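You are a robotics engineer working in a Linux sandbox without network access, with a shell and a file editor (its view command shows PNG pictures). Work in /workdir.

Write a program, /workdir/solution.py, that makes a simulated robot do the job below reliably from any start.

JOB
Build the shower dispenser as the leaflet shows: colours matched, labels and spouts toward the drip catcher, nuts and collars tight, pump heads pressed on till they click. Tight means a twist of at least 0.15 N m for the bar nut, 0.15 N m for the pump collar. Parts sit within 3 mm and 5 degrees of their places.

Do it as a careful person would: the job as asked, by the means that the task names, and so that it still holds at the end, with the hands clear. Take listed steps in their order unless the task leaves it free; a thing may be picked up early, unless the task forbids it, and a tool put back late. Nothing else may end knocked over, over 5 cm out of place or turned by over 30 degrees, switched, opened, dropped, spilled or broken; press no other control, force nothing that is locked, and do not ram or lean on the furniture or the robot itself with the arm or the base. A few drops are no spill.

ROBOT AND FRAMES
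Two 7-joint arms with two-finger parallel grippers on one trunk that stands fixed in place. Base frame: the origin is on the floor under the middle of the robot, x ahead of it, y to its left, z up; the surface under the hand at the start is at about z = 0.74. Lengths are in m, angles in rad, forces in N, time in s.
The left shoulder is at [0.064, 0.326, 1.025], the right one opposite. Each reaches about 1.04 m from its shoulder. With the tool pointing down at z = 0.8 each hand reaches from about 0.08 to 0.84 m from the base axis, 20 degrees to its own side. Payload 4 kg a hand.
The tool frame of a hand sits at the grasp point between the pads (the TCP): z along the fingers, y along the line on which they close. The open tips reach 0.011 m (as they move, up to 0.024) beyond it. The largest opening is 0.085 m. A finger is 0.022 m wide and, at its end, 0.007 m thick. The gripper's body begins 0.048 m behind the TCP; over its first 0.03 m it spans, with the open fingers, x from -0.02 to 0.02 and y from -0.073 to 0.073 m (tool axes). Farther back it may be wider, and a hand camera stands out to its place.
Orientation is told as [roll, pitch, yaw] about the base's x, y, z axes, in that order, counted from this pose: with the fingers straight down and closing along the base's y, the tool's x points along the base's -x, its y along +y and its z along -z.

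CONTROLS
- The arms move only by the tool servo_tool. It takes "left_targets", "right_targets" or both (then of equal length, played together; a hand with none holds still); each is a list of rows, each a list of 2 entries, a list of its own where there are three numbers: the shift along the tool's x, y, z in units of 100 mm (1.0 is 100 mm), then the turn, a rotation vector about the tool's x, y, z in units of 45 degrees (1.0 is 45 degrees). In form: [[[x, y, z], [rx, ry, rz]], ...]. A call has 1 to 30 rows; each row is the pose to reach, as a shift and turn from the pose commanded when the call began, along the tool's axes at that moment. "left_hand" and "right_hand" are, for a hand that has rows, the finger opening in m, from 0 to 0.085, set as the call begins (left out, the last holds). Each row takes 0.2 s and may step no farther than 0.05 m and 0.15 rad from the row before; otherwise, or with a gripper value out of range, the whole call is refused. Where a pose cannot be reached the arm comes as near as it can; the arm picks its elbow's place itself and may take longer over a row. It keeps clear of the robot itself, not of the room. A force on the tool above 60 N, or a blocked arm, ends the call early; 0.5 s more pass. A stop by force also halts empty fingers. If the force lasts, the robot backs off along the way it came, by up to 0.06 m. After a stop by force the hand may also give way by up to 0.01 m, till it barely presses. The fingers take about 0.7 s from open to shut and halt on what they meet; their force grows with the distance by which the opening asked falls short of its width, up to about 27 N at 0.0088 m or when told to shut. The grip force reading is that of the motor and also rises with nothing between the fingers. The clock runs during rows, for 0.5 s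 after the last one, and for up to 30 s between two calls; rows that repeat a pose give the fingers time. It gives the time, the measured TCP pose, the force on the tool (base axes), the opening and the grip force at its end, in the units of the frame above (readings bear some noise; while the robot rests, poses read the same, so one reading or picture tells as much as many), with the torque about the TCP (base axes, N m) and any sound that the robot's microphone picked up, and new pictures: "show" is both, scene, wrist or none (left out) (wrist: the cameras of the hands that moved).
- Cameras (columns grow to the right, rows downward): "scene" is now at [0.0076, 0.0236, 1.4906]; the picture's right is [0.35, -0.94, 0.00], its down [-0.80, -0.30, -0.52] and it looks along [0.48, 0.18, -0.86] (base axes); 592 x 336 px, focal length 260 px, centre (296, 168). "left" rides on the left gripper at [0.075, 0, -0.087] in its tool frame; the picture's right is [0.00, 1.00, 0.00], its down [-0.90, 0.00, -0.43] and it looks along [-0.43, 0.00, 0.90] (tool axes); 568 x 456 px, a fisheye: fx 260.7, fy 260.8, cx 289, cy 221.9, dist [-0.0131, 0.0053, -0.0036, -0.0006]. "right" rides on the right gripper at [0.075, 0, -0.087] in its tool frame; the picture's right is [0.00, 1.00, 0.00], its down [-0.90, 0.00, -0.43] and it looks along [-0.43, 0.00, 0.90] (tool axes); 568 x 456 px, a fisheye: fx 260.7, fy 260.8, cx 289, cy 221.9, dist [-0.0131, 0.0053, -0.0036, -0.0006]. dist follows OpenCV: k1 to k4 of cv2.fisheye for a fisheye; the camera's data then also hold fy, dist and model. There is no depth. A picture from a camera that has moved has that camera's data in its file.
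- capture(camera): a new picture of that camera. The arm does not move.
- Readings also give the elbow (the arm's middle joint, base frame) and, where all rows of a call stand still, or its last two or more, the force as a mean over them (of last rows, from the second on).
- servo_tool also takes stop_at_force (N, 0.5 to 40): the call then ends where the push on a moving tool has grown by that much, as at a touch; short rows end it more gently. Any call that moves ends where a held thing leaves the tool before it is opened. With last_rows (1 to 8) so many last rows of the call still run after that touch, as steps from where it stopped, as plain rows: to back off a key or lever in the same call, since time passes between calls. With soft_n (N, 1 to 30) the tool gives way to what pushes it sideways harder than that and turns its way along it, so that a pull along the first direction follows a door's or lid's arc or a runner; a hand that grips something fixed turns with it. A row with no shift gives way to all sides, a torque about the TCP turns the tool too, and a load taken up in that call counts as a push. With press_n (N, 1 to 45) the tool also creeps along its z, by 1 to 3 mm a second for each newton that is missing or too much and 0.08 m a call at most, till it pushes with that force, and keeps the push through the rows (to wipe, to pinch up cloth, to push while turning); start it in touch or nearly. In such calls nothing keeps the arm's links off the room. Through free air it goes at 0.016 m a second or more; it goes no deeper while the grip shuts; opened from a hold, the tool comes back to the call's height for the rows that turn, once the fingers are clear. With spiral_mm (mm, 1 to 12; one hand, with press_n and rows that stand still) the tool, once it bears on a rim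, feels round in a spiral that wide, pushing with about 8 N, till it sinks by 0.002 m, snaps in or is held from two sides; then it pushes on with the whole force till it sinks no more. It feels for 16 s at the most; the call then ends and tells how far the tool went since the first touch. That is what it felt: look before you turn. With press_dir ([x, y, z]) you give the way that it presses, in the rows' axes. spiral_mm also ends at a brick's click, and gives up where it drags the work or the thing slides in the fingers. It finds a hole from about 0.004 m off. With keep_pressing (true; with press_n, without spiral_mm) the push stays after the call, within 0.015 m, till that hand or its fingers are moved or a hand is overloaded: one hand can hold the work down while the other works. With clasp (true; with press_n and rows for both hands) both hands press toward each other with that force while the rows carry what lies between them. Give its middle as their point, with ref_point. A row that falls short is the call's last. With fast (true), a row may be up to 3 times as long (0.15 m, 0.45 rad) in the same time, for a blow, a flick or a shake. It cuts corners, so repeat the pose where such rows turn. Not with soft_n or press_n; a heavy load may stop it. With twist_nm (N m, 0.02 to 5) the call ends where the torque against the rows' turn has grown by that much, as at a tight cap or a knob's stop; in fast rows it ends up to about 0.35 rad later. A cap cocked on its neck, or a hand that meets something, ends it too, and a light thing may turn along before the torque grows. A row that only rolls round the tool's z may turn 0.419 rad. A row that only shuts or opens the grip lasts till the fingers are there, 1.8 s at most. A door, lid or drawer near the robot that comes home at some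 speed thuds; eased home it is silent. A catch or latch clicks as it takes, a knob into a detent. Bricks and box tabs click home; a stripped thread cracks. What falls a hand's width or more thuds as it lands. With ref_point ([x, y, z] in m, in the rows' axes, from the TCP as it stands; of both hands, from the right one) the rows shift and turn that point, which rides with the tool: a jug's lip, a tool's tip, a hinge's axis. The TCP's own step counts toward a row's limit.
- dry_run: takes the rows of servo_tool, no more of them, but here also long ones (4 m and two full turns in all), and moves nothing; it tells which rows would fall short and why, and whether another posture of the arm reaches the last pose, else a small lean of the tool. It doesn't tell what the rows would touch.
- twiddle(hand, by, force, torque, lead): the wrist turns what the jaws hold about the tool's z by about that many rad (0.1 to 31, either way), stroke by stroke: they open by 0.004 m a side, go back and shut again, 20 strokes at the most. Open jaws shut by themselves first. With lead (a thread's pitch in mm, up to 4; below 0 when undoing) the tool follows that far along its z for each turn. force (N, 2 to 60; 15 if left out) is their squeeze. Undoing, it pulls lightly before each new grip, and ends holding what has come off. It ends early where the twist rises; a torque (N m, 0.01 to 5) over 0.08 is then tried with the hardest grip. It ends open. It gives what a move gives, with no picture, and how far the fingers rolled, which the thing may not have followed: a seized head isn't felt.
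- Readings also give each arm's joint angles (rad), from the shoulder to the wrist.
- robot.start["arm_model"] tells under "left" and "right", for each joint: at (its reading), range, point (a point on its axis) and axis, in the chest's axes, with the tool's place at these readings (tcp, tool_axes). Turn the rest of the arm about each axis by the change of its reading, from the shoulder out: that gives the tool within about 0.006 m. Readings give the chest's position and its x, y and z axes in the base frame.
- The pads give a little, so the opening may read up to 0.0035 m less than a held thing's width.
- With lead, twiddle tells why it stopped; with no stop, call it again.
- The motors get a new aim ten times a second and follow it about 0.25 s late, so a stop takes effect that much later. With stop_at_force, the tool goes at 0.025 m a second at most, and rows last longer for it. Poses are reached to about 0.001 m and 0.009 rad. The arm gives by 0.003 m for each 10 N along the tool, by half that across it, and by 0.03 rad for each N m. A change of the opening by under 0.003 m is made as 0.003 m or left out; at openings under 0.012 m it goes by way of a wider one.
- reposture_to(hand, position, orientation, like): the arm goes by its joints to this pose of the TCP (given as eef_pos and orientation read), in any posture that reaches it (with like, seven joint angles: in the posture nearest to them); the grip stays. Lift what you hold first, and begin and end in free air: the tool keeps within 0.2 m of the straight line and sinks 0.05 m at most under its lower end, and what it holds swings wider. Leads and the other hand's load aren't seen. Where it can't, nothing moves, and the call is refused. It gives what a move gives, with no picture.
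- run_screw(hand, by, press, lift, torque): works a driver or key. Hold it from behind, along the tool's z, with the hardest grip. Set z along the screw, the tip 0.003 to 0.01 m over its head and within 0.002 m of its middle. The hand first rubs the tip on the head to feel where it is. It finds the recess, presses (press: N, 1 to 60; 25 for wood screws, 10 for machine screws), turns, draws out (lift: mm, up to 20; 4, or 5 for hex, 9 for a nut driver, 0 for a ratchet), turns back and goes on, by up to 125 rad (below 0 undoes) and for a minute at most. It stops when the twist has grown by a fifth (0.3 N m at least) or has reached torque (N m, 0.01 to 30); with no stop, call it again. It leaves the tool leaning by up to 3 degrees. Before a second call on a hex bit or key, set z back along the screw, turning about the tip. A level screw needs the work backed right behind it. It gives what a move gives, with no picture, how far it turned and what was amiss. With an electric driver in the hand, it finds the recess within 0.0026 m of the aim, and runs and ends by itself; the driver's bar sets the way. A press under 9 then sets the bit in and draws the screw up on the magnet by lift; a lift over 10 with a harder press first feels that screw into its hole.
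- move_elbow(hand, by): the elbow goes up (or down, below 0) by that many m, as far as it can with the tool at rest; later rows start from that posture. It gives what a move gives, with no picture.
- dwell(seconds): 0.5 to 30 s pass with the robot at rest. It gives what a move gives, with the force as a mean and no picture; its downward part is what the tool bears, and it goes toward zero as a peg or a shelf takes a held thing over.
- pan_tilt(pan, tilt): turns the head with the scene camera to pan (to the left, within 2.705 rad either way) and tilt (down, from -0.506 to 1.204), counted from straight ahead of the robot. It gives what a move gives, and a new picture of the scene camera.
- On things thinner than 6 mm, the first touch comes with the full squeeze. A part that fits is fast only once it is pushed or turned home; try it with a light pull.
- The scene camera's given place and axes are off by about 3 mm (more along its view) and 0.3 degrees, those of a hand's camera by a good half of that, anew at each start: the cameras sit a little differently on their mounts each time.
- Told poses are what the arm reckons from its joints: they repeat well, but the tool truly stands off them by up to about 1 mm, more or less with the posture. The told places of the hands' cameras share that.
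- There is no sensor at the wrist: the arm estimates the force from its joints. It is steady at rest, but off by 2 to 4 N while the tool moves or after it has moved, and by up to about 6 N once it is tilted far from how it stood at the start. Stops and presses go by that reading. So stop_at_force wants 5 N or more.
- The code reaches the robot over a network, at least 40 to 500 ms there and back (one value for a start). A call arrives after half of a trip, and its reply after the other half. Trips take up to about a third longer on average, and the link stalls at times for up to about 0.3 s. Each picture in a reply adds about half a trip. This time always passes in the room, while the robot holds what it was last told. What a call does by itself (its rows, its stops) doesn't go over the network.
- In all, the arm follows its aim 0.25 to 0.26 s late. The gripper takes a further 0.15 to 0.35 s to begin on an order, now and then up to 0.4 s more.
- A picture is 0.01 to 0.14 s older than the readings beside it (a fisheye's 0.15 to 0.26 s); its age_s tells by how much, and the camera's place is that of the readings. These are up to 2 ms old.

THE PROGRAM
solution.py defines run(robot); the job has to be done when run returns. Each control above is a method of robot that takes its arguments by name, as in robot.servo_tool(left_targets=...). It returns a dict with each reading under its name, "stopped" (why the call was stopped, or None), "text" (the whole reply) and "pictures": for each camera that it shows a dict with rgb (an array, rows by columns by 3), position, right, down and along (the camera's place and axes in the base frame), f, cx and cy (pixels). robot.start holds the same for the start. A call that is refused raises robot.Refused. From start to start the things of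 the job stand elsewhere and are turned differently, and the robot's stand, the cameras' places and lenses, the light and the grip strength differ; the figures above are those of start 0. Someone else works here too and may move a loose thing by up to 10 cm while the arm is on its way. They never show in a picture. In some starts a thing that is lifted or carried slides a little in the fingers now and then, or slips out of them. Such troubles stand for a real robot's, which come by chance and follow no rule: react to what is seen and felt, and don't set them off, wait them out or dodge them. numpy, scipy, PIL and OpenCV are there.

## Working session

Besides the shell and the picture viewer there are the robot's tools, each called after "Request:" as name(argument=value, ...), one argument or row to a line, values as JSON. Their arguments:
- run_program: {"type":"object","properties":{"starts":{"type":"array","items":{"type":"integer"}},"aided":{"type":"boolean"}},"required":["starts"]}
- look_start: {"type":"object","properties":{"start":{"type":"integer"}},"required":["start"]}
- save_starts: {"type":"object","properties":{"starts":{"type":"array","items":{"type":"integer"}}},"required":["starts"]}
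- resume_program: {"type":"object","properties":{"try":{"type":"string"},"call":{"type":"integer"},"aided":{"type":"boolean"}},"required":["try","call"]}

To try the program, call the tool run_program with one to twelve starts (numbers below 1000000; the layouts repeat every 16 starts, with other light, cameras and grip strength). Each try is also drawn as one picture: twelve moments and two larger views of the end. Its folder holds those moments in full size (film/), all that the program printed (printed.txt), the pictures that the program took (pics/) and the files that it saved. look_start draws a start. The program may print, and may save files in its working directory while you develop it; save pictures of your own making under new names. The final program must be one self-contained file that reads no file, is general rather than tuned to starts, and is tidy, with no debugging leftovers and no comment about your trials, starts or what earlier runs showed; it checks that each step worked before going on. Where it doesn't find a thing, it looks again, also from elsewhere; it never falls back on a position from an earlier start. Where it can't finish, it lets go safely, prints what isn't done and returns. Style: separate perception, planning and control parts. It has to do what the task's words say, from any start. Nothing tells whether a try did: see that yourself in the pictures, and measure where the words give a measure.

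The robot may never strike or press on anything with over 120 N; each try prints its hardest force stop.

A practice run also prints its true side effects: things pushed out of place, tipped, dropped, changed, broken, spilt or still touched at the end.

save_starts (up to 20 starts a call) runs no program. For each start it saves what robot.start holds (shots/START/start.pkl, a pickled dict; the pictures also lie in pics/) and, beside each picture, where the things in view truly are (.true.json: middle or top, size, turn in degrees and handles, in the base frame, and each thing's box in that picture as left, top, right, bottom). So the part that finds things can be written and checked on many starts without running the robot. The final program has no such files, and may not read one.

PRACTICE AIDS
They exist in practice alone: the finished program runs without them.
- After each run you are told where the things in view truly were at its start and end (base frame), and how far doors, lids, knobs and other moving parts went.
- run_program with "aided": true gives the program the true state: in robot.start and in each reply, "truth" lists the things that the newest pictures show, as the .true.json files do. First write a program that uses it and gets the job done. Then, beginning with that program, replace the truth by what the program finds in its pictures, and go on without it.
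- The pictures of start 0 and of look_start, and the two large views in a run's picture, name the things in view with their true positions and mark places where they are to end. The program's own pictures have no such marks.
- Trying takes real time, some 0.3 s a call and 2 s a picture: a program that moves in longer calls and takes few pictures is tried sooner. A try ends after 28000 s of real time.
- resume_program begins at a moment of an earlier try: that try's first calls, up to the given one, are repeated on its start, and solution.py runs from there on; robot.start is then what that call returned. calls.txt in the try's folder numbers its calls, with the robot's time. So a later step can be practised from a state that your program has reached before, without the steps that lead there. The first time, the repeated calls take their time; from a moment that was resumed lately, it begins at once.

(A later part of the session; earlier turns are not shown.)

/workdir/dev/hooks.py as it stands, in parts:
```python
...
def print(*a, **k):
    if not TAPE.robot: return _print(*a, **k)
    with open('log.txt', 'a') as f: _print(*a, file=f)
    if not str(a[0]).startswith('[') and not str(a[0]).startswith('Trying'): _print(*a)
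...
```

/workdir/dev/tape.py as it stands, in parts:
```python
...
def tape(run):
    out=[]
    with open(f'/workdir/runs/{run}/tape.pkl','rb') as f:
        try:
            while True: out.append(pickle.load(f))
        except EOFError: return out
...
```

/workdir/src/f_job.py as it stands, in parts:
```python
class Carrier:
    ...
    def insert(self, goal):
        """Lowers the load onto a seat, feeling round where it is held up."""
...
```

```bash
cd /workdir && cat dev/hooks.py && cat dev/extra.py && cat dev/lib.py && cat dev/tape.py dev/show.py dev/sum.py dev/rs
```

```text
# ---------------- development harness (not part of the final program) ----------------
import os, pickle, time, traceback, glob as _glob
np.set_printoptions(suppress=True, linewidth=220, precision=4)
class Tape:
    def __init__(self, robot, old=None, upto=None):
        self.robot, self.log, self.n = robot, [], 0
        self.Refused = robot.Refused if robot else RuntimeError
        self.old, self.upto, self.truth = [], upto, {}
        if old:
            with open(old + '/tape.pkl', 'rb') as f:
                try:
                    while True: self.old.append(pickle.load(f))
                except EOFError: pass
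        self.out = open('tape.pkl', 'wb') if robot else None
        self.start = self.back(0) if old else robot.start
        self.keep('start', {}, self.start)
    def back(self, n):
        r = dict(self.old[n][2]); r['pictures'] = {k: dict(p, rgb=cv2.imdecode(p['png'], 1)) for k, p in (r.get('pictures') or {}).items() if 'png' in p}
        return r
    def keep(self, name, kw, r):
        self.reply = r
        slim = dict(r, pictures={k: {'png': p['png'] if 'png' in p else cv2.imencode('.png', p['rgb'])[1], **{a: b for a, b in p.items() if a != 'rgb'}} for k, p in (r.get('pictures') or {}).items()})
        if self.out: pickle.dump((name, kw, slim), self.out); self.out.flush()
        if r.get('truth') is not None: self.truth = r['truth']
    def __getattr__(self, name):
        def call(**kw):
            self.n += 1
            if self.old and self.n <= (self.upto or 10**9):
                if self.n >= len(self.old): raise SystemExit('tape ends')
                if self.old[self.n][0] != name or sorted(self.old[self.n][1]) != sorted(kw) or (name == 'servo_tool' and 'left_targets' in kw and np.abs(np.subtract(kw['left_targets'][-1], self.old[self.n][1]['left_targets'][-1])).max() > .1):
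                    print('  !! tape differs at', self.n, name, sorted(kw), self.old[self.n][0], sorted(self.old[self.n][1]))
                    if not self.robot: raise SystemExit
                r = self.back(self.n)
            else:
                r = getattr(self.robot, name)(**kw)
            self.keep(name, kw, r)
            if r.get('heard') or (r['stopped'] and 'changed by as much' not in r['stopped']): say('   ~', name, r.get('heard'), r['stopped'], r['left_ft_force'][2])
            if 'spiral_mm' in kw: say('   ~spiral', r.get('the left tool went since the first touch'))
            return r
        return call
_print = print
def print(*a, **k):
    if not TAPE.robot: return _print(*a, **k)
    with open('log.txt', 'a') as f: _print(*a, file=f)
    if not str(a[0]).startswith('[') and not str(a[0]).startswith('Trying'): _print(*a)
def say(*a): print(f"[{TAPE.n} {TAPE.reply['t']:.0f}s]", *a)
def note(tag, **k):
    if TAPE.robot:
        with open('notes.pkl', 'ab') as f: pickle.dump((tag, TAPE.n, k), f)
def mm(v): return np.round(np.asarray(v) * 1000, 1)
def dpose(a, b):
    d = inverse(a) @ b; return f"{mm(d[:3,3])} {np.round(np.degrees(turn_of(d[:3,:3])),1)}"
def spy(owner, name, after):
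    inner = getattr(owner, name) if not isinstance(owner, dict) else owner[name]
    def outer(*a, **k):
        r = inner(*a, **k); after(r, *a, **k); return r
    owner.__setitem__(name, outer) if isinstance(owner, dict) else setattr(owner, name, outer)
def before(owner, name, first):
    inner = getattr(owner, name)
    def outer(*a, **k):
        first(*a, **k); return inner(*a, **k)
    setattr(owner, name, outer)
LAST = {}
spy(globals(), 'fit', lambda r, views, shape, pose, leeway, in_hand=False: LAST.update(fit=r, start=pose, views=views, shape=shape))
spy(globals(), 'grip_seen', lambda r, view, kind, pose: say(f'   in hand {r.score:.2f} seen {r.seen:.2f} foot', mm(view.hand_pose[:3,:3].T @ (r.pose[:3,3] - pose[:3,3])), np.round(np.degrees(view.hand_pose[:3,:3].T @ turn_of(r.pose[:3,:3] @ pose[:3,:3].T)), 1)))
spy(globals(), 'settled', lambda r, views, thing, pose: len(views) == 2 and say(f"   at {r[:3,3]} yaw {np.degrees(yaw_of(r)):.0f} tilt {np.degrees(tilt_of(r)):.0f} free z {pose[2,3]:.4f} score {LAST['fit'].score:.2f}"))
spy(globals(), 'discover', lambda r, plan, t, o: (r is None or TAPE.n > 30) and say('   found', t.kind.name, t.colour or '', r and f'{r.pose[:3,3]} {np.degrees(yaw_of(r.pose)):.0f} {np.degrees(tilt_of(r.pose)):.0f} {r.score:.2f}'))
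spy(globals(), 'sighted', lambda r, views, t, pose, reach: r is None and (reach != 0.003 or pose is t.pose) and say('   not sighted', t.kind.name, f"{LAST['fit'].score:.2f} {LAST['fit'].seen:.2f}"))
spy(globals(), 'seated', lambda r, views, kind, pose: say('   measured', r and f"{dpose(pose, r.pose)} score {r.score:.2f} seen {r.seen:.2f}"))
spy(Scout, 'calibrate', lambda r, b: say('mount', mm(b.mount), 'stand', b.stand.position, np.degrees(yaw_of(b.stand.pose)).round(1)))
before(Builder, 'install', lambda b, step: say('STEP', step, step.seat[0], f'cpu {time.process_time():.0f}'))
before(Carrier, 'take', lambda s, g: (g.blind or g.cost > 3 or g.opening < g.load.span + .01) and say(f'   grasp cost {g.cost:.1f} blind {g.blind} span {g.load.span:.3f} slack {g.opening - g.load.span:.3f} tcp in thing', mm(inverse(g.load.in_tool)[:3,3])))
spy(globals(), 'discover_fallen', lambda rr, views, t, *a: say('   fallen?', len(views), t.kind.name, [f'{carry(r.pose, t.shape.middle).round(3)} tilt {np.degrees(tilt_of(r.pose)):.0f} score {r.score:.2f} seen {r.seen:.2f}' for r in rr[:2]], truth_of(t)))
before(Scout, 'search', lambda s, t, views, area, floors, *a: note('search', kind=t.kind.name, colour=t.colour, pose=t.pose, low=area[0], high=area[1], floors=floors, views=len(views), mount=s.mount, known=[(k.kind.name, k.pose, None if k.shape is k.kind.shape else (list(map(tuple, k.shape.blocks)), k.shape.drawn)) for k in s.scene.planner(but=t).things]))
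spy(Scout, 'examine', lambda r, s, t: (note('searched', ok=r, pose=t.pose, fallen=t.fallen), say('   searched', r, 'fallen', t.fallen, f'tilt {np.degrees(tilt_of(t.pose)):.0f}', f'cpu {time.process_time():.0f}')))
spy(Carrier, 'put_down', lambda r, c, pose: say(f'   put down at {pose[:3,3]} tilt {np.degrees(tilt_of(pose)):.0f} pitch {c.arm.hand.pitch:.2f} F {c.arm.force} cpu {time.process_time():.0f}'))
def truth_of(t):
    key = {'bar': 'locking', 'pump head': 'head', 'pump core': 'core'}.get(t.kind.name, t.kind.name)
    return [(k['centre'], k.get('tilt')) for k in TAPE.truth if key in k['name'] and (k.get('tilt') or t.pose is None or spacing(k['centre'], t.position) < 0.25)]
spy(Builder, 'pick', lambda r, b, t, step=None: say(f'   picked w {b.arm.width:.4f} yaw-mid {b.arm.hand.yaw - b.scene.reach.middle_yaw(b.arm.hand.position):.2f} pitch {b.arm.hand.pitch:.2f} roll {b.arm.hand.roll:.2f} dev', mm(b.arm.hand.position - b.arm.commanded.position)))
spy(Scout, 'true_start', lambda r, b, step, views: say(f"   seat {r[:3,3]} guide {mm((inverse(b.scene.start(step)) @ r)[:2,3])} score {LAST['fit'].score:.2f} stand yaw {np.degrees(yaw_of(b.stand.pose)):.1f}"))
spy(Carrier, 'insert', lambda r, b, goal: say(f'   inserted dev', mm(b.arm.hand.position - goal.position), 'F', b.arm.force, f'pitch {b.arm.hand.pitch:.2f}'))
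spy(Scene, 'sits', lambda r, s, part, step, *a: say('   sits', r, dpose(s.seat(step), part.pose)))
spy(Arm, 'screw', lambda r, a, *x: say('   screwed', r, a.hand.position))
spy(Carrier, 'press_home', lambda r, c, h: say('   pressed', mm(c.arm.hand.position[2] - h), 'F', c.arm.force))
before(Scout, 'check_grip', lambda b, view: note('grip', kind=b.carrier.load.thing.kind.name, in_tool=b.carrier.load.in_tool, mount=b.mount))
_build0 = Builder.build
def _guard(self):
    try: Builder.build0(self)
    except (Setback, self.robot.Refused): raise
    except Exception as e: print('CRASH', repr(e)[:150], [(f.name, f.lineno) for f in traceback.extract_tb(e.__traceback__) if f.name != 'outer'][-4:]); raise
Builder.build0, Builder.build = _build0, _guard
_run = run
def run(robot, old=None, upto=None):
    global TAPE
    cv2.setNumThreads(1)
    if robot and RESUME: old, upto = RESUME
    TAPE = Tape(robot, old, upto)
    try: _run(TAPE)
    except Exception as e: print('CRASH', repr(e)[:150], [(f.name, f.lineno) for f in traceback.extract_tb(e.__traceback__) if f.name != 'outer'][-4:])
    say('END', f'cpu {time.process_time():.0f}')
before_seated = seated
def seated(views, kind, pose):
    note('seated', kind=kind.name, pose=pose); return before_seated(views, kind, pose)
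STEPS = (1,2,3,4,5,10,11,12,16,17,18); DROPPED = (5,17,18)
import dataclasses
RNG = None; PENDING = [False]; DONE = set()
_travel = Carrier.travel
def travel(self, goal, **options):
    if self.load and PENDING[0] and goal is not None:
        PENDING[0] = False
        here = self.arm.commanded
        z = max(self.scene.planner().relief.cruise_height(self.bulk(), here, goal), goal.position[2])
        share = RNG.uniform(-0.35, 0.9)
        if share < 0:
            a, b, s = np.r_[here.position, here[1:]], np.r_[here.position[:2], z, here[1:]], 0.6 + 1.6 * share
        else:
            self.move(here.at_height(z))
            a, b, s = np.r_[here.position[:2], z, here[1:]], np.r_[goal.position[:2], z, goal[1:]], share
        p = a + s * (b - a); self.move(Hand(p[:3], *p[3:]))
        q = p + (b - p) * min(1, 0.16 / (np.linalg.norm((b - p)[:3]) + 1e-6)) * (1 if share > 0 else .1)
        say(f'DROP {self.load.thing.kind.name} share {share:.2f} at', p[:3])
        self.arm.move(Hand(q[:3], *q[3:]), opening=min(self.load.span + 0.012, .085))
        self.arm.move(self.arm.commanded.at_height(z)); self.move(opening=0.0, hold=4)
    return _travel(self, goal, **options)
Carrier.travel = travel
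def _build(self):
    global RNG
    right = Arm(self.robot, "right")
    right.move(right.hand.at_height(max(right.hand.position[2], 1.15)))
    right.move(right.hand.at((0.25, -0.58, 1.15)))
    self.carrier.untangle()
    steps = leaflet(self.scout.find_everything())
    RNG = np.random.default_rng(int(self.scene.stand.position[0] * 1e7))
    for k in STEPS:
        step = steps[k]; PENDING[0] = k in DROPPED
        try:
            persist(self.install, step, tries=7)
            self.scene.fitted(self.part, step); say('RESULT ok', step)
        except Setback as e:
            say('RESULT FAILED', step, e)
            if self.carrier.load:
                try: self.carrier.put_back()
                except Setback: self.carrier.load = None
            if self.part in self.scene.loose: self.part.kind = dataclasses.replace(self.part.kind)
        self.begin_step()
    self.steps = []
Builder.build0 = _build
import sys,pickle,time,glob; sys.path.insert(0,'/workdir/dev')
for _f in sorted(glob.glob('/workdir/src/[a-f]_*.py')): exec(compile(open(_f).read(),_f,'exec'))
np.set_printoptions(suppress=True,linewidth=200,precision=4)
import mont as _m
def data(s,mount=np.zeros(6)):
    d=pickle.load(open(glob.glob(f'/workdir/runs/*_start{s}/data.pkl')[0],'rb')); V={}
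    for l in d['log']: V.setdefault(l['tag'],[]).append(View(l['pic'],mount,frame(l['p'],l['axes']),l['w']))
    return V,d['truth']
def draw(view,shape,pose,half=None,scale=4,in_hand=False,text='',gamma=0.7):
    t=Trace(view,shape,pose,in_hand); c=t.pixels.mean(0) if len(t.pixels) else view.project(pose[:3,3])
    half=half or int(np.abs(t.pixels-c).max()+12); 
    M=np.array([[scale,0,-(c[0]-half)*scale],[0,scale,-(c[1]-half)*scale]],float)
    im=cv2.warpAffine((np.clip(view.rgb/255,0,1)**gamma*255).astype(np.uint8),M,(int(2*half*scale),)*2,flags=cv2.INTER_CUBIC)
    for p,w in zip(t.pixels,t.weights/t.edges[:,SHARE]*.002): cv2.circle(im,tuple(((M[:,:2]@p+M[:,2])*16).astype(int)),16,(255,0,0) if w>.9 else (255,255,0) if w>.35 else (255,0,255),-1,cv2.LINE_AA,4)
    cv2.putText(im,text,(3,14),0,0.5,(255,255,255),3); cv2.putText(im,text,(3,14),0,0.5,(0,0,0),1); return im
def truth_pose(t):
    n=t['name']; y=np.radians(t['yaw']); c=np.array(t['centre'])
    if 'stand' in n: return upright(at_height(c+0.027*heading(y+np.pi/2),TABLE),y)
    if 'head' in n: return upright(at_height(c+0.0195*heading(y+np.pi/2),TRAY),y)
    return upright(at_height(c,t['foot_top_z'][0]),y)
def caldata(s):
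    V,T=data(s); st=[truth_pose(t) for t in T if 'stand' in t['name']][0]
    m,p=calibrate(V['cal'],st)
    for vs in V.values():
        for v in vs: v.remount(m)
    return V,T,m,p,st
from tape import tape
def hand_at(r):
    a,b,c=r['left_orientation']; return Hand(np.array(r['left_eef_pos']),c,b,a)
def tview(T,n,mount=np.zeros(6),held=None):
    r=T[n][2]; p=r['pictures']['left']; h=hand_at(r).pose
    return View(dict(p,rgb=cv2.imdecode(p['png'],1)),mount,h,r['left_grip_width'],held and (held[0],h@held[1]))
def mm(v): return np.round(np.asarray(v)*1000,1)
def notes(run):
    out=[]
    with open(f'/workdir/runs/{run}/notes.pkl','rb') as f:
        try:
            while True: out.append(pickle.load(f))
        except EOFError: return out
KINDS={k.name:k for k in (CATCHERS,FLASKS,BARS,NUTS,RINGS,CORES,COLLARS,HEADS)}
ALL=dict(KINDS, **{k.name:k for k in (STANDS,RACKS,SQUARE_TRAYS,WIDE_TRAYS,PEGS)})
def scene_at(run,call):
    """the scene and the thing after the search that ended at this call"""
    N=notes(run); i=[j for j,(tag,n,k) in enumerate(N) if tag=='searched' and n==call][0]
    a=[k for tag,n,k in N[:i] if tag=='search'][-1]; b=N[i][2]
    inv=[Thing(ALL[n],None,p,sh and Shape([Block(*x) for x in sh[0]],sh[1],ALL[n].shape.period)) for n,p,sh in a['known']]
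    R=Reach(np.array([.06,.33,1.025])); S=Scene(R)
    S.stand=[t for t in inv if t.kind is STANDS][0]; S.rack=[t for t in inv if t.kind is RACKS][0]
    S.trays=[t for t in inv if t.kind in (SQUARE_TRAYS,WIDE_TRAYS)]; S.loose=[t for t in inv if t.kind.rescue]
    R.back=0.03+max(carry(t.pose,t.shape.hull)[:,0].max() for t in inv)
    S.pegs.pose=S.rack.pose@upright((0,0,0),np.pi*(S.rack.pose[0,1]>0))
    t=Thing(KINDS[a['kind']],a['colour'],b['pose'],fallen=b['fallen']); S.loose.append(t)
    return S,t,a
def top_view(S,extra=(),scale=900,path='/tmp/a.png'):
    im=np.full((int(.75*scale),int(1.3*scale),3),255,np.uint8); px=lambda p:np.c_[(0.9-p[:,1])*scale,(0.85-p[:,0])*scale].astype(np.int32)
    for t in S.planner().things:
        for b in t.shape.blocks: cv2.polylines(im,[cv2.convexHull(px(carry(t.pose,b.corners())))],True,(0,0,255) if t.fallen else (0,0,0),1)
    for p in extra:
        for q in px(np.atleast_2d(p)): cv2.circle(im,tuple(map(int,q)),1,(255,0,0),-1)
    cv2.imwrite(path,im); return im
def search_at(run,call,T=None,mask=True):
    """the inputs of the search that ended at this call"""
    T=T or tape(run); a=[k for tag,n,k in notes(run) if tag=='search' and n==call][0]
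    known=[Thing(ALL[n],None,p,sh and Shape([Block(*x) for x in sh[0]],sh[1],ALL[n].shape.period)) for n,p,sh in a['known']]
    V=[tview(T,n,a['mount']) for n in [n for n in range(call+1) if T[n][2]['pictures']][-a['views']:]]
    if mask:
        for v in V: v.ignore(known)
    return V,Thing(KINDS[a['kind']],a['colour'],a['pose'],fallen=True),known,a
def ortho(V,low,high,z=TRAY+.005,cell=.001,steep=12):
    x,y=np.meshgrid(np.arange(low[0],high[0],cell),np.arange(low[1],high[1],cell),indexing='ij'); P=np.dstack([x,y,0*x+z])[::-1,::-1]
    tot=np.zeros(P.shape[:2]+(4,))
    for v in V:
        sl=np.hypot(P[...,0]-v.eye[0],P[...,1]-v.eye[1])/(v.eye[2]-z); w=v.sees(P,True)*np.exp(-steep*sl**2)
        tot+=np.dstack([lookup(v.rgb,v.project(P)),0*x+1])*w[...,None]
    return (tot[...,:3]/(tot[...,3:]+1e-12)).astype(np.uint8), lambda p:(int((high[1]-p[1])/cell),int((high[0]-p[0])/cell))
def cases(which=(),mask=True):
    for name,a,T,p in pickle.load(open('/tmp/cases.pkl','rb')):
        if which and name not in which and a['kind'] not in which: continue
        known=[Thing(ALL[n],None,q,sh and Shape([Block(*x) for x in sh[0]],sh[1],ALL[n].shape.period)) for n,q,sh in a['known']]
        V=[tview(T,n,a['mount']) for n in range(len(T))]
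        yield name,V,Thing(KINDS[a['kind']],a['colour'],a['pose'],fallen=True),known,a,p
import sys,pickle,numpy as np
np.set_printoptions(suppress=True,linewidth=200,precision=4)
def tape(run):
    out=[]
    with open(f'/workdir/runs/{run}/tape.pkl','rb') as f:
        try:
            while True: out.append(pickle.load(f))
        except EOFError: return out
if __name__=='__main__':
    T=tape(sys.argv[1])
    for n in range(int(sys.argv[2]),min(int(sys.argv[3])+1,len(T))):
        name,kw,r=T[n]; k={a:b for a,b in kw.items() if 'targets' not in a}
        print(n,f"{r['t']:.1f}",name[:5],len(kw.get('left_targets',[])),*(f'{a[:6]}={b}' if not isinstance(b,float) else f'{a[:6]}={b:.3f}' for a,b in k.items()),np.array(r['left_eef_pos']),np.round(r['left_orientation'][1:],2),'w',r['left_grip_width'],'F',np.array(r['left_ft_force']),r.get('heard') or '',(r['stopped'] or '')[:70].replace('(left hand)','').replace('stopped in ',''))
        if len(sys.argv)>4:
            for t in r.get('truth') or []:
                if sys.argv[4] in t['name']: print('      ',t['name'],t['centre'],t['yaw'],t['tilt'],t['foot_top_z'])
# dev/py dev/show.py RUN scale cols [crop x0,y0,x1,y1] calls...
import sys,cv2,numpy as np,mont
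from tape import tape
run,s,cols,*rest=sys.argv[1:]; crop=(0,0,568,380)
if ',' in rest[0]: crop=tuple(map(int,rest.pop(0).split(',')))
T=tape(run); ims=[]
for n in rest:
    if ':' in n: run,n=n.split(':'); T=tape(run)
    n=int(n)
    while not T[n][2]['pictures']: n+=1
    im=cv2.imdecode(T[n][2]['pictures']['left']['png'],1)[crop[1]:crop[3],crop[0]:crop[2]]
    im=cv2.resize(((im/255)**.75*255).astype(np.uint8),None,fx=float(s),fy=float(s),interpolation=cv2.INTER_CUBIC); cv2.putText(im,str(n),(3,14),0,0.5,(255,255,0),1); ims.append(im)
mont.mont(ims,int(cols))
# short summary of runs: dev/py dev/sum.py PREFIX
import sys,glob,re
for d in sorted(glob.glob(f'/workdir/runs/{sys.argv[1]}*')):
    print('==',d.split('/')[-1]); step=''; shown=None
    for l in open(d+'/log.txt'):
        l=l.rstrip()
        if 'STEP' in l: step=l; continue
        odd=not l.startswith('[') or re.search(r'not sighted|found|measured None|sits False|left the tool|thud|END|~spiral|grasp cost|fell short|force on the tool (above|was)|blocked',l)
        m=re.search(r'in hand ([\d.]+) seen [\d.]+ foot \[(.*?)\]',l)
        if m and (float(m[1])<.5 or max(abs(float(x)) for x in m[2].split())>2.2): odd=True
        m=re.search(r'measured .* score ([\d.]+)',l)
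        if m and float(m[1])<.53: odd=True
        if 'screwed' in l and not re.search(r'\((3[6-9]|1[89]|20)\.\d*, True',l): odd=True
        if odd:
            if shown!=step: print(' ',step); shown=step
            print('   ',re.sub(' +',' ',l)[:170])
#!/bin/bash
# recovery summary
grep -v -E "   (at|in hand|seat|inserted|measured|sits True|picked|screwed|pressed|not sighted|searched True|found) |STEP|slipped out|set down for a|mount|servo_tool (snap|click)|twiddle" runs/$1/log.txt | sed -E 's/ +/ /g; s/ [0-9]+s\]/]/; s/Trying again: /TA /; s/ cpu [0-9]+//; s/blind False //; s/(0\.[0-9]{3})[0-9]/\1/g; s/tcp in thing//' | awk '/RESULT ok/ && !d {next} /DROP|TA|fallen/ {d=1} /RESULT/ {d=0} {print}' | cut -c1-${2:-170}
```

```bash
cd /workdir && dev/rs 030_start108 200 | tail -120
```

```text
[123] DROP nut share -0.18 at [ 0.330 -0.182 0.815]
[135] fallen? 9 nut ['[ 0.33 -0.182 0.751] tilt 3 score 0.89 seen 2.99', '[ 0.484 -0.158 0.76 ] tilt 162 score 0.64 seen 2.05'] [([0.33, -0.182, 0.75], 0), ([0.394, -0.185, 0.75], 0)]
[150] fallen? 4 nut ['[ 0.331 -0.182 0.751] tilt 0 score 0.81 seen 2.99'] [([0.33, -0.182, 0.75], 0), ([0.394, -0.185, 0.75], 0)]
[174] RESULT ok nut
TA the pump head isn't where it was.
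TA the pump head isn't where it was.
[257] fallen? 4 pump head ['[ 0.47 -0.027 0.755] tilt 4 score 0.69 seen 1.70', '[ 0.503 -0.013 0.753] tilt 1 score 0.45 seen 1.70'] [([0.469, -0.028, 0.755], 3)]
[277] RESULT ok pump head
TA the pump head isn't where it was.
TA the pump head isn't where it was.
[306] fallen? 4 pump head ['[ 0.467 -0.091 0.756] tilt 12 score 0.69 seen 1.64', '[ 0.5 -0.082 0.75 ] tilt 10 score 0.42 seen 1.68'] [([0.484, 0.148, 0.91], 2)]
[315] DROP pump head share 0.04 at [ 0.482 -0.081 0.956]
[316] ~ servo_tool thud None -0.2
[327] fallen? 9 pump head ['[ 0.503 -0.003 0.756] tilt 171 score 0.62 seen 1.98', '[0.622 0.09 0.75 ] tilt 88 score 0.44 seen 2.01'] [([0.484, 0.148, 0.91], 2)]
[340] fallen? 4 pump head ['[ 0.504 -0.003 0.756] tilt 177 score 0.64 seen 2.00', '[0.484 0.029 0.754] tilt 178 score 0.47 seen 1.88'] [([0.484, 0.148, 0.91], 2)]
[344] grasp cost 25.6 span 0.064 slack 0.020  [ 5.3 -20.1 1.8]
[354] put down at [0.497 0.536 0.760] tilt 90 pitch -0.70 F [ 0. 0.9 -0.5]
[370] fallen? 4 pump head ['[0.516 0.514 0.754] tilt 97 score 0.48 seen 2.05'] [([0.484, 0.148, 0.91], 2)]
[373] grasp cost 13.5 span 0.064 slack 0.020  [ 11.3 -18.4 22.3]
[383] put down at [0.493 0.529 0.745 ] tilt 0 pitch -0.70 F [-0.6 0.3 -0.4]
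[399] fallen? 4 pump head ['[0.516 0.516 0.752] tilt 19 score 0.60 seen 1.68'] [([0.484, 0.148, 0.91], 2)]
[421] RESULT ok pump head
TA the pump head isn't where it was.
TA the pump head isn't where it was.
[450] fallen? 4 pump head ['[ 0.378 -0.194 0.76 ] tilt 175 score 0.44 seen 1.95', '[ 0.402 -0.166 0.759] tilt 174 score 0.43 seen 1.87'] [([0.484, 0.148, 0.91], 1)]
[453] grasp cost 26.3 span 0.064 slack 0.020  [ 5.8 -20.1 1.5]
TA the fingers missed the pump head.
[473] fallen? 4 pump head ['[ 0.363 -0.208 0.759] tilt 179 score 0.48 seen 1.87', '[ 0.395 -0.207 0.758] tilt 179 score 0.48 seen 1.90'] [([0.484, 0.148, 0.91], 1)]
[476] grasp cost 28.4 span 0.064 slack 0.020  [ 5.8 -20.1 1.5]
TA the fingers missed the pump head.
[496] fallen? 4 pump head ['[ 0.341 -0.212 0.759] tilt 176 score 0.53 seen 1.88', '[ 0.377 -0.211 0.758] tilt 176 score 0.53 seen 1.84'] [([0.484, 0.148, 0.91], 1)]
[499] grasp cost 30.2 span 0.064 slack 0.020  [ 5.8 -20.1 1.5]
TA the fingers missed the pump head.
[519] fallen? 4 pump head ['[ 0.358 -0.211 0.757] tilt 177 score 0.53 seen 1.85', '[ 0.321 -0.212 0.758] tilt 177 score 0.51 seen 1.83'] [([0.484, 0.148, 0.91], 1)]
[522] grasp cost 34.1 span 0.064 slack 0.020  [ 2.8 -20.1 -1.2]
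TA the fingers missed the pump head.
[542] fallen? 4 pump head ['[ 0.345 -0.21 0.758] tilt 178 score 0.54 seen 1.85', '[ 0.382 -0.209 0.758] tilt 178 score 0.51 seen 1.93'] [([0.484, 0.148, 0.91], 1)]
[545] grasp cost 33.4 span 0.024 slack 0.020  [ 0. 4.6 -7.1]
[549] DROP pump head share -0.33 at [ 0.367 -0.201 0.79 ]
[553] END
```

```bash
cd /workdir && sed -n '/^\[22[0-9] /,/^\[30[7-9] /p' runs/030_start108/log.txt | cut -c1-190 | head -70; python3 dev/tape.py 030_start108 236 246
```

```text
[223 842s]    in hand 0.47 seen 0.42 foot [ 0.1  0.4 -0.1] [-0.1  0.  -0. ]
[223 842s]    seat [0.481  0.2935 0.78  ] guide [0.9 1.6] score 0.71 stand yaw 83.0
[226 854s]    inserted dev [ 0.7 -0.3  0.1] F [-1.2 -0.2  4.4] pitch 0.30
[231 865s]    measured [-0.1 -1.   1.1] [ 0.  0. -0.] score 0.67 seen 1.00
[231 865s]    sits True [0.6 0.5 1.1] [ 0.   0.  -0.1]
[231 865s] RESULT ok pump core
[231 865s] STEP pump head -0.072 cpu 86
[235 881s]    not sighted pump head 0.38 0.62
Trying again: the pump head isn't where it was.
[235 881s] STEP pump head -0.072 cpu 87
[240 897s]    not sighted pump head 0.36 0.62
Trying again: the pump head isn't where it was.
[240 897s] STEP pump head -0.072 cpu 89
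[257 938s]    fallen? 4 pump head ['[ 0.47  -0.027  0.755] tilt 4 score 0.69 seen 1.70', '[ 0.503 -0.013  0.753] tilt 1 score 0.45 seen 1.70'] [([0.469, -0.028, 0.755], 3)]
[257 938s]    searched True fallen False tilt 3 cpu 103
[261 964s]    at [ 0.4905 -0.0287  0.744 ] yaw -92 tilt 3 free z 0.7437 score 0.59
[264 970s]    picked w 0.0249 yaw-mid -2.48 pitch -0.05 roll 0.00 dev [0.1 0.4 0.2]
[270 984s]    in hand 0.76 seen 0.50 foot [ 2.2 -0.3 -0.7] [ 0.4 -2.1  0.4]
[270 984s]    seat [0.4659 0.1499 0.903 ] guide [ 0.3 -0.9] score 0.47 stand yaw 83.3
[272 988s]    inserted dev [0.5 0.1 0.6] F [-1.6  0.4  4.8] pitch 0.04
[275 994s]    ~ servo_tool snap None 12.7
[276 995s]    pressed 0.5 F [ 0.4 -0.7  0.8]
[277 998s] RESULT ok pump head
[277 998s] STEP pump head 0.0 cpu 105
[284 1018s]    not sighted pump head 0.36 0.62
Trying again: the pump head isn't where it was.
[284 1018s] STEP pump head 0.0 cpu 106
[289 1035s]    not sighted pump head 0.29 0.62
Trying again: the pump head isn't where it was.
[289 1035s] STEP pump head 0.0 cpu 107
[306 1082s]    fallen? 4 pump head ['[ 0.467 -0.091  0.756] tilt 12 score 0.69 seen 1.64', '[ 0.5   -0.082  0.75 ] tilt 10 score 0.42 seen 1.68'] [([0.484, 0.148, 0.91], 2)]
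[306 1082s]    searched True fallen False tilt 3 cpu 118
[310 1108s]    at [ 0.4873 -0.0932  0.744 ] yaw -92 tilt 3 free z 0.7432 score 0.63
[313 1114s]    picked w 0.0249 yaw-mid -2.40 pitch -0.05 roll 0.00 dev [ 0.6 -0.6  0.1]
[315 1118s] DROP pump head share 0.04 at [ 0.4824 -0.0813  0.9561]
[316 1122s]    ~ servo_tool thud None -0.2
Trying again: the pump head slipped out of the fingers.
[318 1125s] STEP pump head 0.0 cpu 120
[327 1148s]    fallen? 9 pump head ['[ 0.503 -0.003  0.756] tilt 171 score 0.62 seen 1.98', '[0.622 0.09  0.75 ] tilt 88 score 0.44 seen 2.01'] [([0.484, 0.148, 0.91], 2)]
[340 1204s]    fallen? 4 pump head ['[ 0.504 -0.003  0.756] tilt 177 score 0.64 seen 2.00', '[0.484 0.029 0.754] tilt 178 score 0.47 seen 1.88'] [([0.484, 0.148, 0.91], 2)]
[340 1204s]    searched True fallen True tilt 180 cpu 156
[344 1231s]    grasp cost 25.6 blind False span 0.064 slack 0.020 tcp in thing [  5.3 -20.1   1.8]
[347 1237s]    picked w 0.0644 yaw-mid 0.79 pitch 0.87 roll 0.01 dev [0. 0. 0.]
[354 1262s]    put down at [0.4976 0.5366 0.7605] tilt 90 pitch -0.70 F [ 0.   0.9 -0.5] cpu 159
Trying again: the pump head was set down for a better grip.
[354 1262s] STEP pump head 0.0 cpu 159
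[370 1300s]    fallen? 4 pump head ['[0.516 0.514 0.754] tilt 97 score 0.48 seen 2.05'] [([0.484, 0.148, 0.91], 2)]
[370 1300s]    searched True fallen True tilt 90 cpu 170
[373 1326s]    grasp cost 13.5 blind False span 0.064 slack 0.020 tcp in thing [ 11.3 -18.4  22.3]
[376 1332s]    picked w 0.0644 yaw-mid 0.68 pitch 0.87 roll -0.00 dev [0.  0.4 0.2]
[383 1354s]    put down at [0.4936 0.5293 0.745 ] tilt 0 pitch -0.70 F [-0.6  0.3 -0.4] cpu 176
Trying again: the pump head was set down for a better grip.
[383 1354s] STEP pump head 0.0 cpu 176
[399 1396s]    fallen? 4 pump head ['[0.516 0.516 0.752] tilt 19 score 0.60 seen 1.68'] [([0.484, 0.148, 0.91], 2)]
[399 1396s]    searched True fallen False tilt 17 cpu 188
[404 1423s]    at [0.4973 0.5278 0.746 ] yaw 55 tilt 17 free z 0.7447 score 0.60
[407 1429s]    picked w 0.0249 yaw-mid -1.02 pitch -0.30 roll -0.00 dev [-0.1 -0.2 -0.6]
[413 1441s]    in hand 0.73 seen 0.55 foot [ 0.7 -0.2  0.3] [0.  1.6 0. ]
[413 1441s]    seat [0.4748 0.2209 0.903 ] guide [-0.1 -1.3] score 0.49 stand yaw 83.1
[416 1446s]    inserted dev [0.4 0.5 0.6] F [-0.8 -0.5  4.2] pitch -0.02
[419 1452s]    ~ servo_tool snap None 11.0
[420 1453s]    pressed 0.2 F [-0.2 -1.6  0.1]
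[421 1455s] RESULT ok pump head
[421 1455s] STEP pump head 0.072 cpu 191
[428 1475s]    not sighted pump head 0.38 0.61
Trying again: the pump head isn't where it was.
[428 1475s] STEP pump head 0.072 cpu 192
[433 1490s]    not sighted pump head 0.39 0.61
Trying again: the pump head isn't where it was.
[433 1490s] STEP pump head 0.072 cpu 192
236 884.0 servo 3 [ 0.3965 -0.1849  0.9144] [-0.06  2.64] w 0.0371 F [-0.1 -0.6 -0.4]  
237 886.3 servo 7 show=wrist left_h=0.037 [ 0.3537 -0.1216  0.9128] [0.   2.14] w 0.0371 F [ 0.  -0.8 -0.6]  
238 888.8 servo 5 left_h=0.037 [ 0.3961 -0.1853  0.9138] [-0.06  2.67] w 0.0371 F [-0.3 -0.1 -0.2]  
239 895.5 servo 29 stop_a=6.000 [ 0.3959 -0.1852  0.7994] [-0.06  2.66] w 0.0371 F [ 0.7 -0.3 -0.2]  
240 897.0 servo 3 show=wrist [ 0.3959 -0.1853  0.7997] [-0.06  2.66] w 0.0371 F [ 0.4 -0.5 -0.1]  
241 899.9 servo 3 [ 0.3959 -0.1847  0.9135] [-0.06  2.67] w 0.0371 F [ 0.3 -0.9 -0.6]  
242 902.4 servo 8 show=wrist left_h=0.037 [0.4329 0.0194 0.9126] [-0.    2.45] w 0.0371 F [-1.2 -0.9  0.5]  
243 904.0 servo 1 [0.4146 0.0211 0.9136] [-0.    2.42] w 0.0371 F [ 0.2 -0.9  0.5]  
244 909.4 servo 22 stop_a=6.000 [0.4138 0.0207 0.8289] [-0.    2.42] w 0.0371 F [-1.1 -1.5  0.2]  
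245 910.9 servo 3 show=wrist [0.4138 0.0207 0.829 ] [-0.    2.42] w 0.0371 F [-1.3 -1.2  0. ]  
246 912.8 servo 3 [0.414  0.0211 0.913 ] [-0.    2.42] w 0.0371 F [-0.8  0.  -0.6]  
```

```bash
cd /workdir && python3 dev/tape.py 030_start102 304 322; grep -n "" runs/030_start102/log.txt | sed -n '/\[30[0-9] /,$p' | cut -c1-170 | head -40
```

```text
304 1137.9 servo 18 stop_a=6.000 [0.5524 0.512  0.8342] [-0.   -2.79] w 0.0728 F [-0.8  0.2  0.2]  
305 1139.5 servo 3 show=wrist [0.5526 0.5121 0.8345] [-0.   -2.79] w 0.0728 F [-0.8  0.2  0. ]  
306 1141.6 servo 2 [0.552  0.5115 0.9058] [ 0.   -2.79] w 0.0728 F [ 0.   0.8 -0.2]  
307 1143.2 servo 3 [0.4704 0.5426 0.9054] [ 0.   -2.66] w 0.0728 F [ 0.4 -0.1  0.6]  
308 1147.8 servo 18 stop_a=6.000 [0.4704 0.5426 0.834 ] [ 0.   -2.66] w 0.0728 F [0.2 0.9 0.6]  
309 1149.5 servo 3 show=wrist [0.4704 0.5427 0.8341] [ 0.   -2.66] w 0.0728 F [0.1 0.8 0.2]  
310 1168.1 servo 2 [0.471  0.5424 0.9092] [ 0.   -2.66] w 0.0728 F [0.4 0.  0.2]  
311 1171.5 servo 11 left_h=0.084 [0.5518 0.5069 0.9089] [ 0.87 -2.12] w 0.084 F [-1.9  0.1  1.1]  
312 1178.3 servo 29 stop_a=6.000 [0.5516 0.5066 0.7951] [ 0.87 -2.12] w 0.084 F [-0.8 -0.3  2.2]  
313 1179.5 servo 1 [0.5516 0.5067 0.7953] [ 0.87 -2.12] w 0.084 F [-0.9 -0.1  2.1]  
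314 1182.2 servo 8 stop_a=6.000 [0.5517 0.5076 0.765 ] [ 0.87 -2.12] w 0.084 F [-2.6 -1.2  1.4]  
315 1184.7 servo 5 left_h=0.000 [0.552  0.5071 0.7655] [ 0.87 -2.13] w 0.064 F [-2.5 -1.3  3.8]  
316 1187.2 servo 4 [0.5513 0.5071 0.9166] [ 0.87 -2.13] w 0.064 F [-1.6 -1.2  0.4]  
317 1192.5 servo 24 [0.5666 0.5078 0.9165] [-0.37  2.94] w 0.064 F [0.4 0.5 0.2]  
318 1198.3 servo 20 stop_a=6.000 [0.5905 0.5027 0.8424] [-0.37  2.94] w 0.064 F [0.3 0.2 0.2]  
319 1200.3 servo 2 [0.5907 0.5016 0.854 ] [-0.37  2.94] w 0.064 F [0.4 0.9 1.3]  
320 1202.8 servo 2 [0.5888 0.5004 0.8747] [-0.37  2.94] w 0.064 F [-0.1 -0.4 -0.2]  
321 1204.8 servo 2 [0.5858 0.4992 0.8947] [-0.36  2.95] w 0.064 F [ 0.2  1.  -0.2]  
322 1206.7 servo 1 [0.5857 0.4978 0.9043] [-0.36  2.95] w 0.064 F [ 0.6  0.5 -0.8]  
113:[309 1150s]    fallen? 4 pump head ['[0.558 0.516 0.754] tilt 92 score 0.54 seen 2.05', '[0.628 0.506 0.761] tilt 109 score 0.37 seen 1.54'] [([0.556, 0.515, 0.753], 
114:[309 1150s]    searched True fallen True tilt 90 cpu 142
115:[312 1178s]    grasp cost 13.4 blind False span 0.064 slack 0.020 tcp in thing [-12.3 -18.2  22.3]
116:[315 1185s]    picked w 0.0640 yaw-mid 0.67 pitch 0.87 roll -0.01 dev [0.3 0.2 0.1]
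117:Trying again: something is in the hand's way.
118:[318 1198s] STEP pump head 0.0 cpu 150
119:Trying again: the arm fell short.
120:[319 1200s] STEP pump head 0.0 cpu 151
121:Trying again: the arm fell short.
122:[320 1203s] STEP pump head 0.0 cpu 151
123:Trying again: the arm fell short.
124:[321 1205s] STEP pump head 0.0 cpu 152
125:[323 1208s] RESULT FAILED pump head the arm fell short
126:[325 1211s] STEP pump head 0.072 cpu 153
127:Trying again: the arm fell short.
128:[326 1213s] STEP pump head 0.072 cpu 153
129:[330 1223s]    not sighted pump head 0.40 0.68
130:[333 1230s]    not sighted pump head 0.35 0.62
131:[333 1230s]    found pump head  [ 0.5149 -0.0842  0.7378] 101 0 0.62
132:Trying again: the arm fell short.
133:[335 1238s] STEP pump head 0.072 cpu 157
134:Trying again: the arm fell short.
135:[336 1239s] STEP pump head 0.072 cpu 157
136:Trying again: the arm fell short.
137:[337 1240s] STEP pump head 0.072 cpu 157
138:Trying again: the arm fell short.
139:[338 1242s] STEP pump head 0.072 cpu 157
140:Trying again: the arm fell short.
141:[339 1243s] STEP pump head 0.072 cpu 157
142:[340 1244s] RESULT FAILED pump head the arm fell short
143:While withdrawing: the arm fell short.
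144:[341 1245s] END cpu 157
```

```bash
cd /workdir && dev/py dev/show.py 030_start108 1 3 233 235 242 245 284 428 && cp /tmp/a.png /tmp/a1.png; python3 - <<'E'
import sys; sys.path.insert(0,'dev')
from tape import tape
import numpy as np
T=tape('030_start102')
for n in list(range(310,326))+[330,333,341]:
    r=T[n][2]; print(n, np.array(r['left_joint angles']), r['left_elbow'], r['left_eef_pos'], r['left_orientation'], r['stopped']); 
print(T[318][2]['text']); print(T[319][2]['text'])
print([j['range'] for j in [T[0][2]['arm_model']['left']]])
E
```

```text
310 [-1.093  0.749 -1.052  1.642 -2.442 -1.171  2.527] [0.182, 0.584, 1.3369] [0.471, 0.5424, 0.9092] [-0.002, 0.002, -2.659] None
311 [-0.091  0.56  -0.211  2.094 -1.527 -0.852  0.674] [0.281, 0.3558, 1.3821] [0.5518, 0.5069, 0.9089] [0.0, 0.871, -2.122] None
312 [-0.066  0.859 -0.182  2.121 -1.229 -0.929  0.271] [0.3771, 0.3569, 1.3] [0.5516, 0.5066, 0.7951] [-0.002, 0.871, -2.124] None
313 [-0.066  0.859 -0.183  2.121 -1.229 -0.929  0.271] [0.3771, 0.3569, 1.301] [0.5516, 0.5067, 0.7953] [-0.002, 0.871, -2.124] None
314 [-0.061  0.942 -0.169  2.108 -1.168 -0.951  0.188] [0.3991, 0.3561, 1.2729] [0.5517, 0.5076, 0.765] [-0.002, 0.871, -2.124] None
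315 [-0.058  0.942 -0.169  2.107 -1.171 -0.953  0.194] [0.3989, 0.3549, 1.2729] [0.552, 0.5071, 0.7655] [-0.007, 0.872, -2.129] None
316 [-0.089  0.539 -0.206  2.089 -1.555 -0.845  0.71 ] [0.2741, 0.3541, 1.3859] [0.5513, 0.5071, 0.9166] [-0.001, 0.871, -2.126] None
317 [-0.623  1.248 -1.45   0.894 -1.925 -2.049  3.063] [0.3761, 0.5701, 1.1639] [0.5666, 0.5078, 0.9165] [0.0, -0.368, 2.941] None
318 [-0.578  1.424 -1.58   0.86  -1.703 -2.044  3.053] [0.401, 0.5669, 1.0921] [0.5905, 0.5027, 0.8424] [-0.007, -0.373, 2.938] None
319 [-0.572  1.407 -1.581  0.848 -1.712 -2.059  3.058] [0.402, 0.5639, 1.1] [0.5907, 0.5016, 0.854] [-0.005, -0.374, 2.935] None
320 [-0.571  1.354 -1.529  0.845 -1.78  -2.053  3.063] [0.3979, 0.5611, 1.122] [0.5888, 0.5004, 0.8747] [-0.011, -0.37, 2.937] None
321 [-0.574  1.306 -1.489  0.845 -1.84  -2.049  3.06 ] [0.3928, 0.559, 1.141] [0.5858, 0.4992, 0.8947] [-0.014, -0.363, 2.948] None
322 [-0.574  1.29  -1.492  0.845 -1.847 -2.056  3.056] [0.3919, 0.5579, 1.1479] [0.5857, 0.4978, 0.9043] [-0.019, -0.356, 2.949] None
323 [-0.571  1.29  -1.489  0.848 -1.847 -2.061  3.058] [0.3921, 0.557, 1.1479] [0.5839, 0.4978, 0.9044] [-0.021, -0.365, 2.945] None
324 [-0.569  1.258 -1.454  0.84  -1.887 -2.056  3.068] [0.39, 0.5541, 1.16] [0.5827, 0.4969, 0.9152] [-0.021, -0.363, 2.945] None
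325 [-0.569  1.258 -1.454  0.84  -1.887 -2.056  3.068] [0.39, 0.5541, 1.16] [0.5826, 0.4971, 0.9153] [-0.021, -0.363, 2.947] None
330 [ 0.131  1.1   -1.45   1.379 -2.059 -1.546  2.395] [0.43, 0.292, 1.2219] [0.4561, -0.0231, 0.9119] [0.007, 0.002, 2.412] None
333 [ 0.044  1.018 -1.515  1.227 -2.114 -1.695  2.461] [0.415, 0.3259, 1.2509] [0.498, 0.0233, 0.989] [0.007, 0.007, 2.531] None
341 [ 0.279  1.253 -2.014  1.124 -1.679 -2.051  3.065] [0.4461, 0.234, 1.1621] [0.4675, -0.0476, 1.016] [-0.01, 0.047, 1.716] None
t: 1198.3
left_eef_pos: [0.5905, 0.5027, 0.8424]
left_orientation: [-0.007, -0.373, 2.938]
left_ft_force: [0.3, 0.2, 0.2]
left_torque: [-0.01, -0.32, 0.2]
left_grip_width: 0.064
left_gripper_force: 38.9
left_joint angles: [-0.578, 1.424, -1.58, 0.86, -1.703, -2.044, 3.053]
left_elbow: [0.401, 0.5669, 1.0921]
right_eef_pos: [0.2497, -0.5798, 1.1506]
right_orientation: [0.002, -0.002, 0.002]
right_ft_force: [-1.3, -1.9, -1.3]
right_torque: [0.32, -0.2, -0.09]
right_grip_width: 0.0853
right_gripper_force: 0.1
right_joint angles: [-1.838, 0.792, -2.122, 1.503, 0.73, 2.002, 3.051]
right_elbow: [-0.033, -0.6111, 1.324]
left joints allow a turn about the tool's z of: [0.0, -6.283]
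chest position: [0.0, -0.0002, 1.0249]
chest axes: [[1.0, 0.0, 0.0], [0.0, 1.0, 0.0], [0.0, 0.0, 1.0]]
head pan, tilt: [0.326, 0.887]
t: 1200.3
left_eef_pos: [0.5907, 0.5016, 0.854]
left_orientation: [-0.005, -0.374, 2.935]
left_ft_force: [0.4, 0.9, 1.3]
left_torque: [-0.1, -0.06, 0.14]
left_grip_width: 0.064
left_gripper_force: 39.0
left_joint angles: [-0.572, 1.407, -1.581, 0.848, -1.712, -2.059, 3.058]
left_elbow: [0.402, 0.5639, 1.1]
left hand out of reach, approached as far as the arm can: row 1 (row 1: joint 6, 7 at its end (1 is at the shoulder); short by 0.025 m and 0.0 rad)
right_eef_pos: [0.2497, -0.5798, 1.1506]
right_orientation: [0.002, -0.002, 0.002]
right_ft_force: [-1.5, -1.0, -1.3]
right_torque: [0.15, -0.24, -0.08]
right_grip_width: 0.0853
right_gripper_force: 0.1
right_joint angles: [-1.838, 0.792, -2.122, 1.503, 0.73, 2.002, 3.051]
right_elbow: [-0.033, -0.6111, 1.324]
left joints allow a turn about the tool's z of: [0.0, -6.283]
chest position: [0.0, -0.0002, 1.0249]
chest axes: [[1.0, 0.0, 0.0], [0.0, 1.0, 0.0], [0.0, 0.0, 1.0]]
head pan, tilt: [0.326, 0.887]
[[[-3.05433, 3.05433], [-2.19911, 2.19911], [-3.05433, 3.05433], [0.03491, 2.53073], [-3.05433, 3.05433], [-2.04204, 2.04204], [-3.05433, 3.05433]]]
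```

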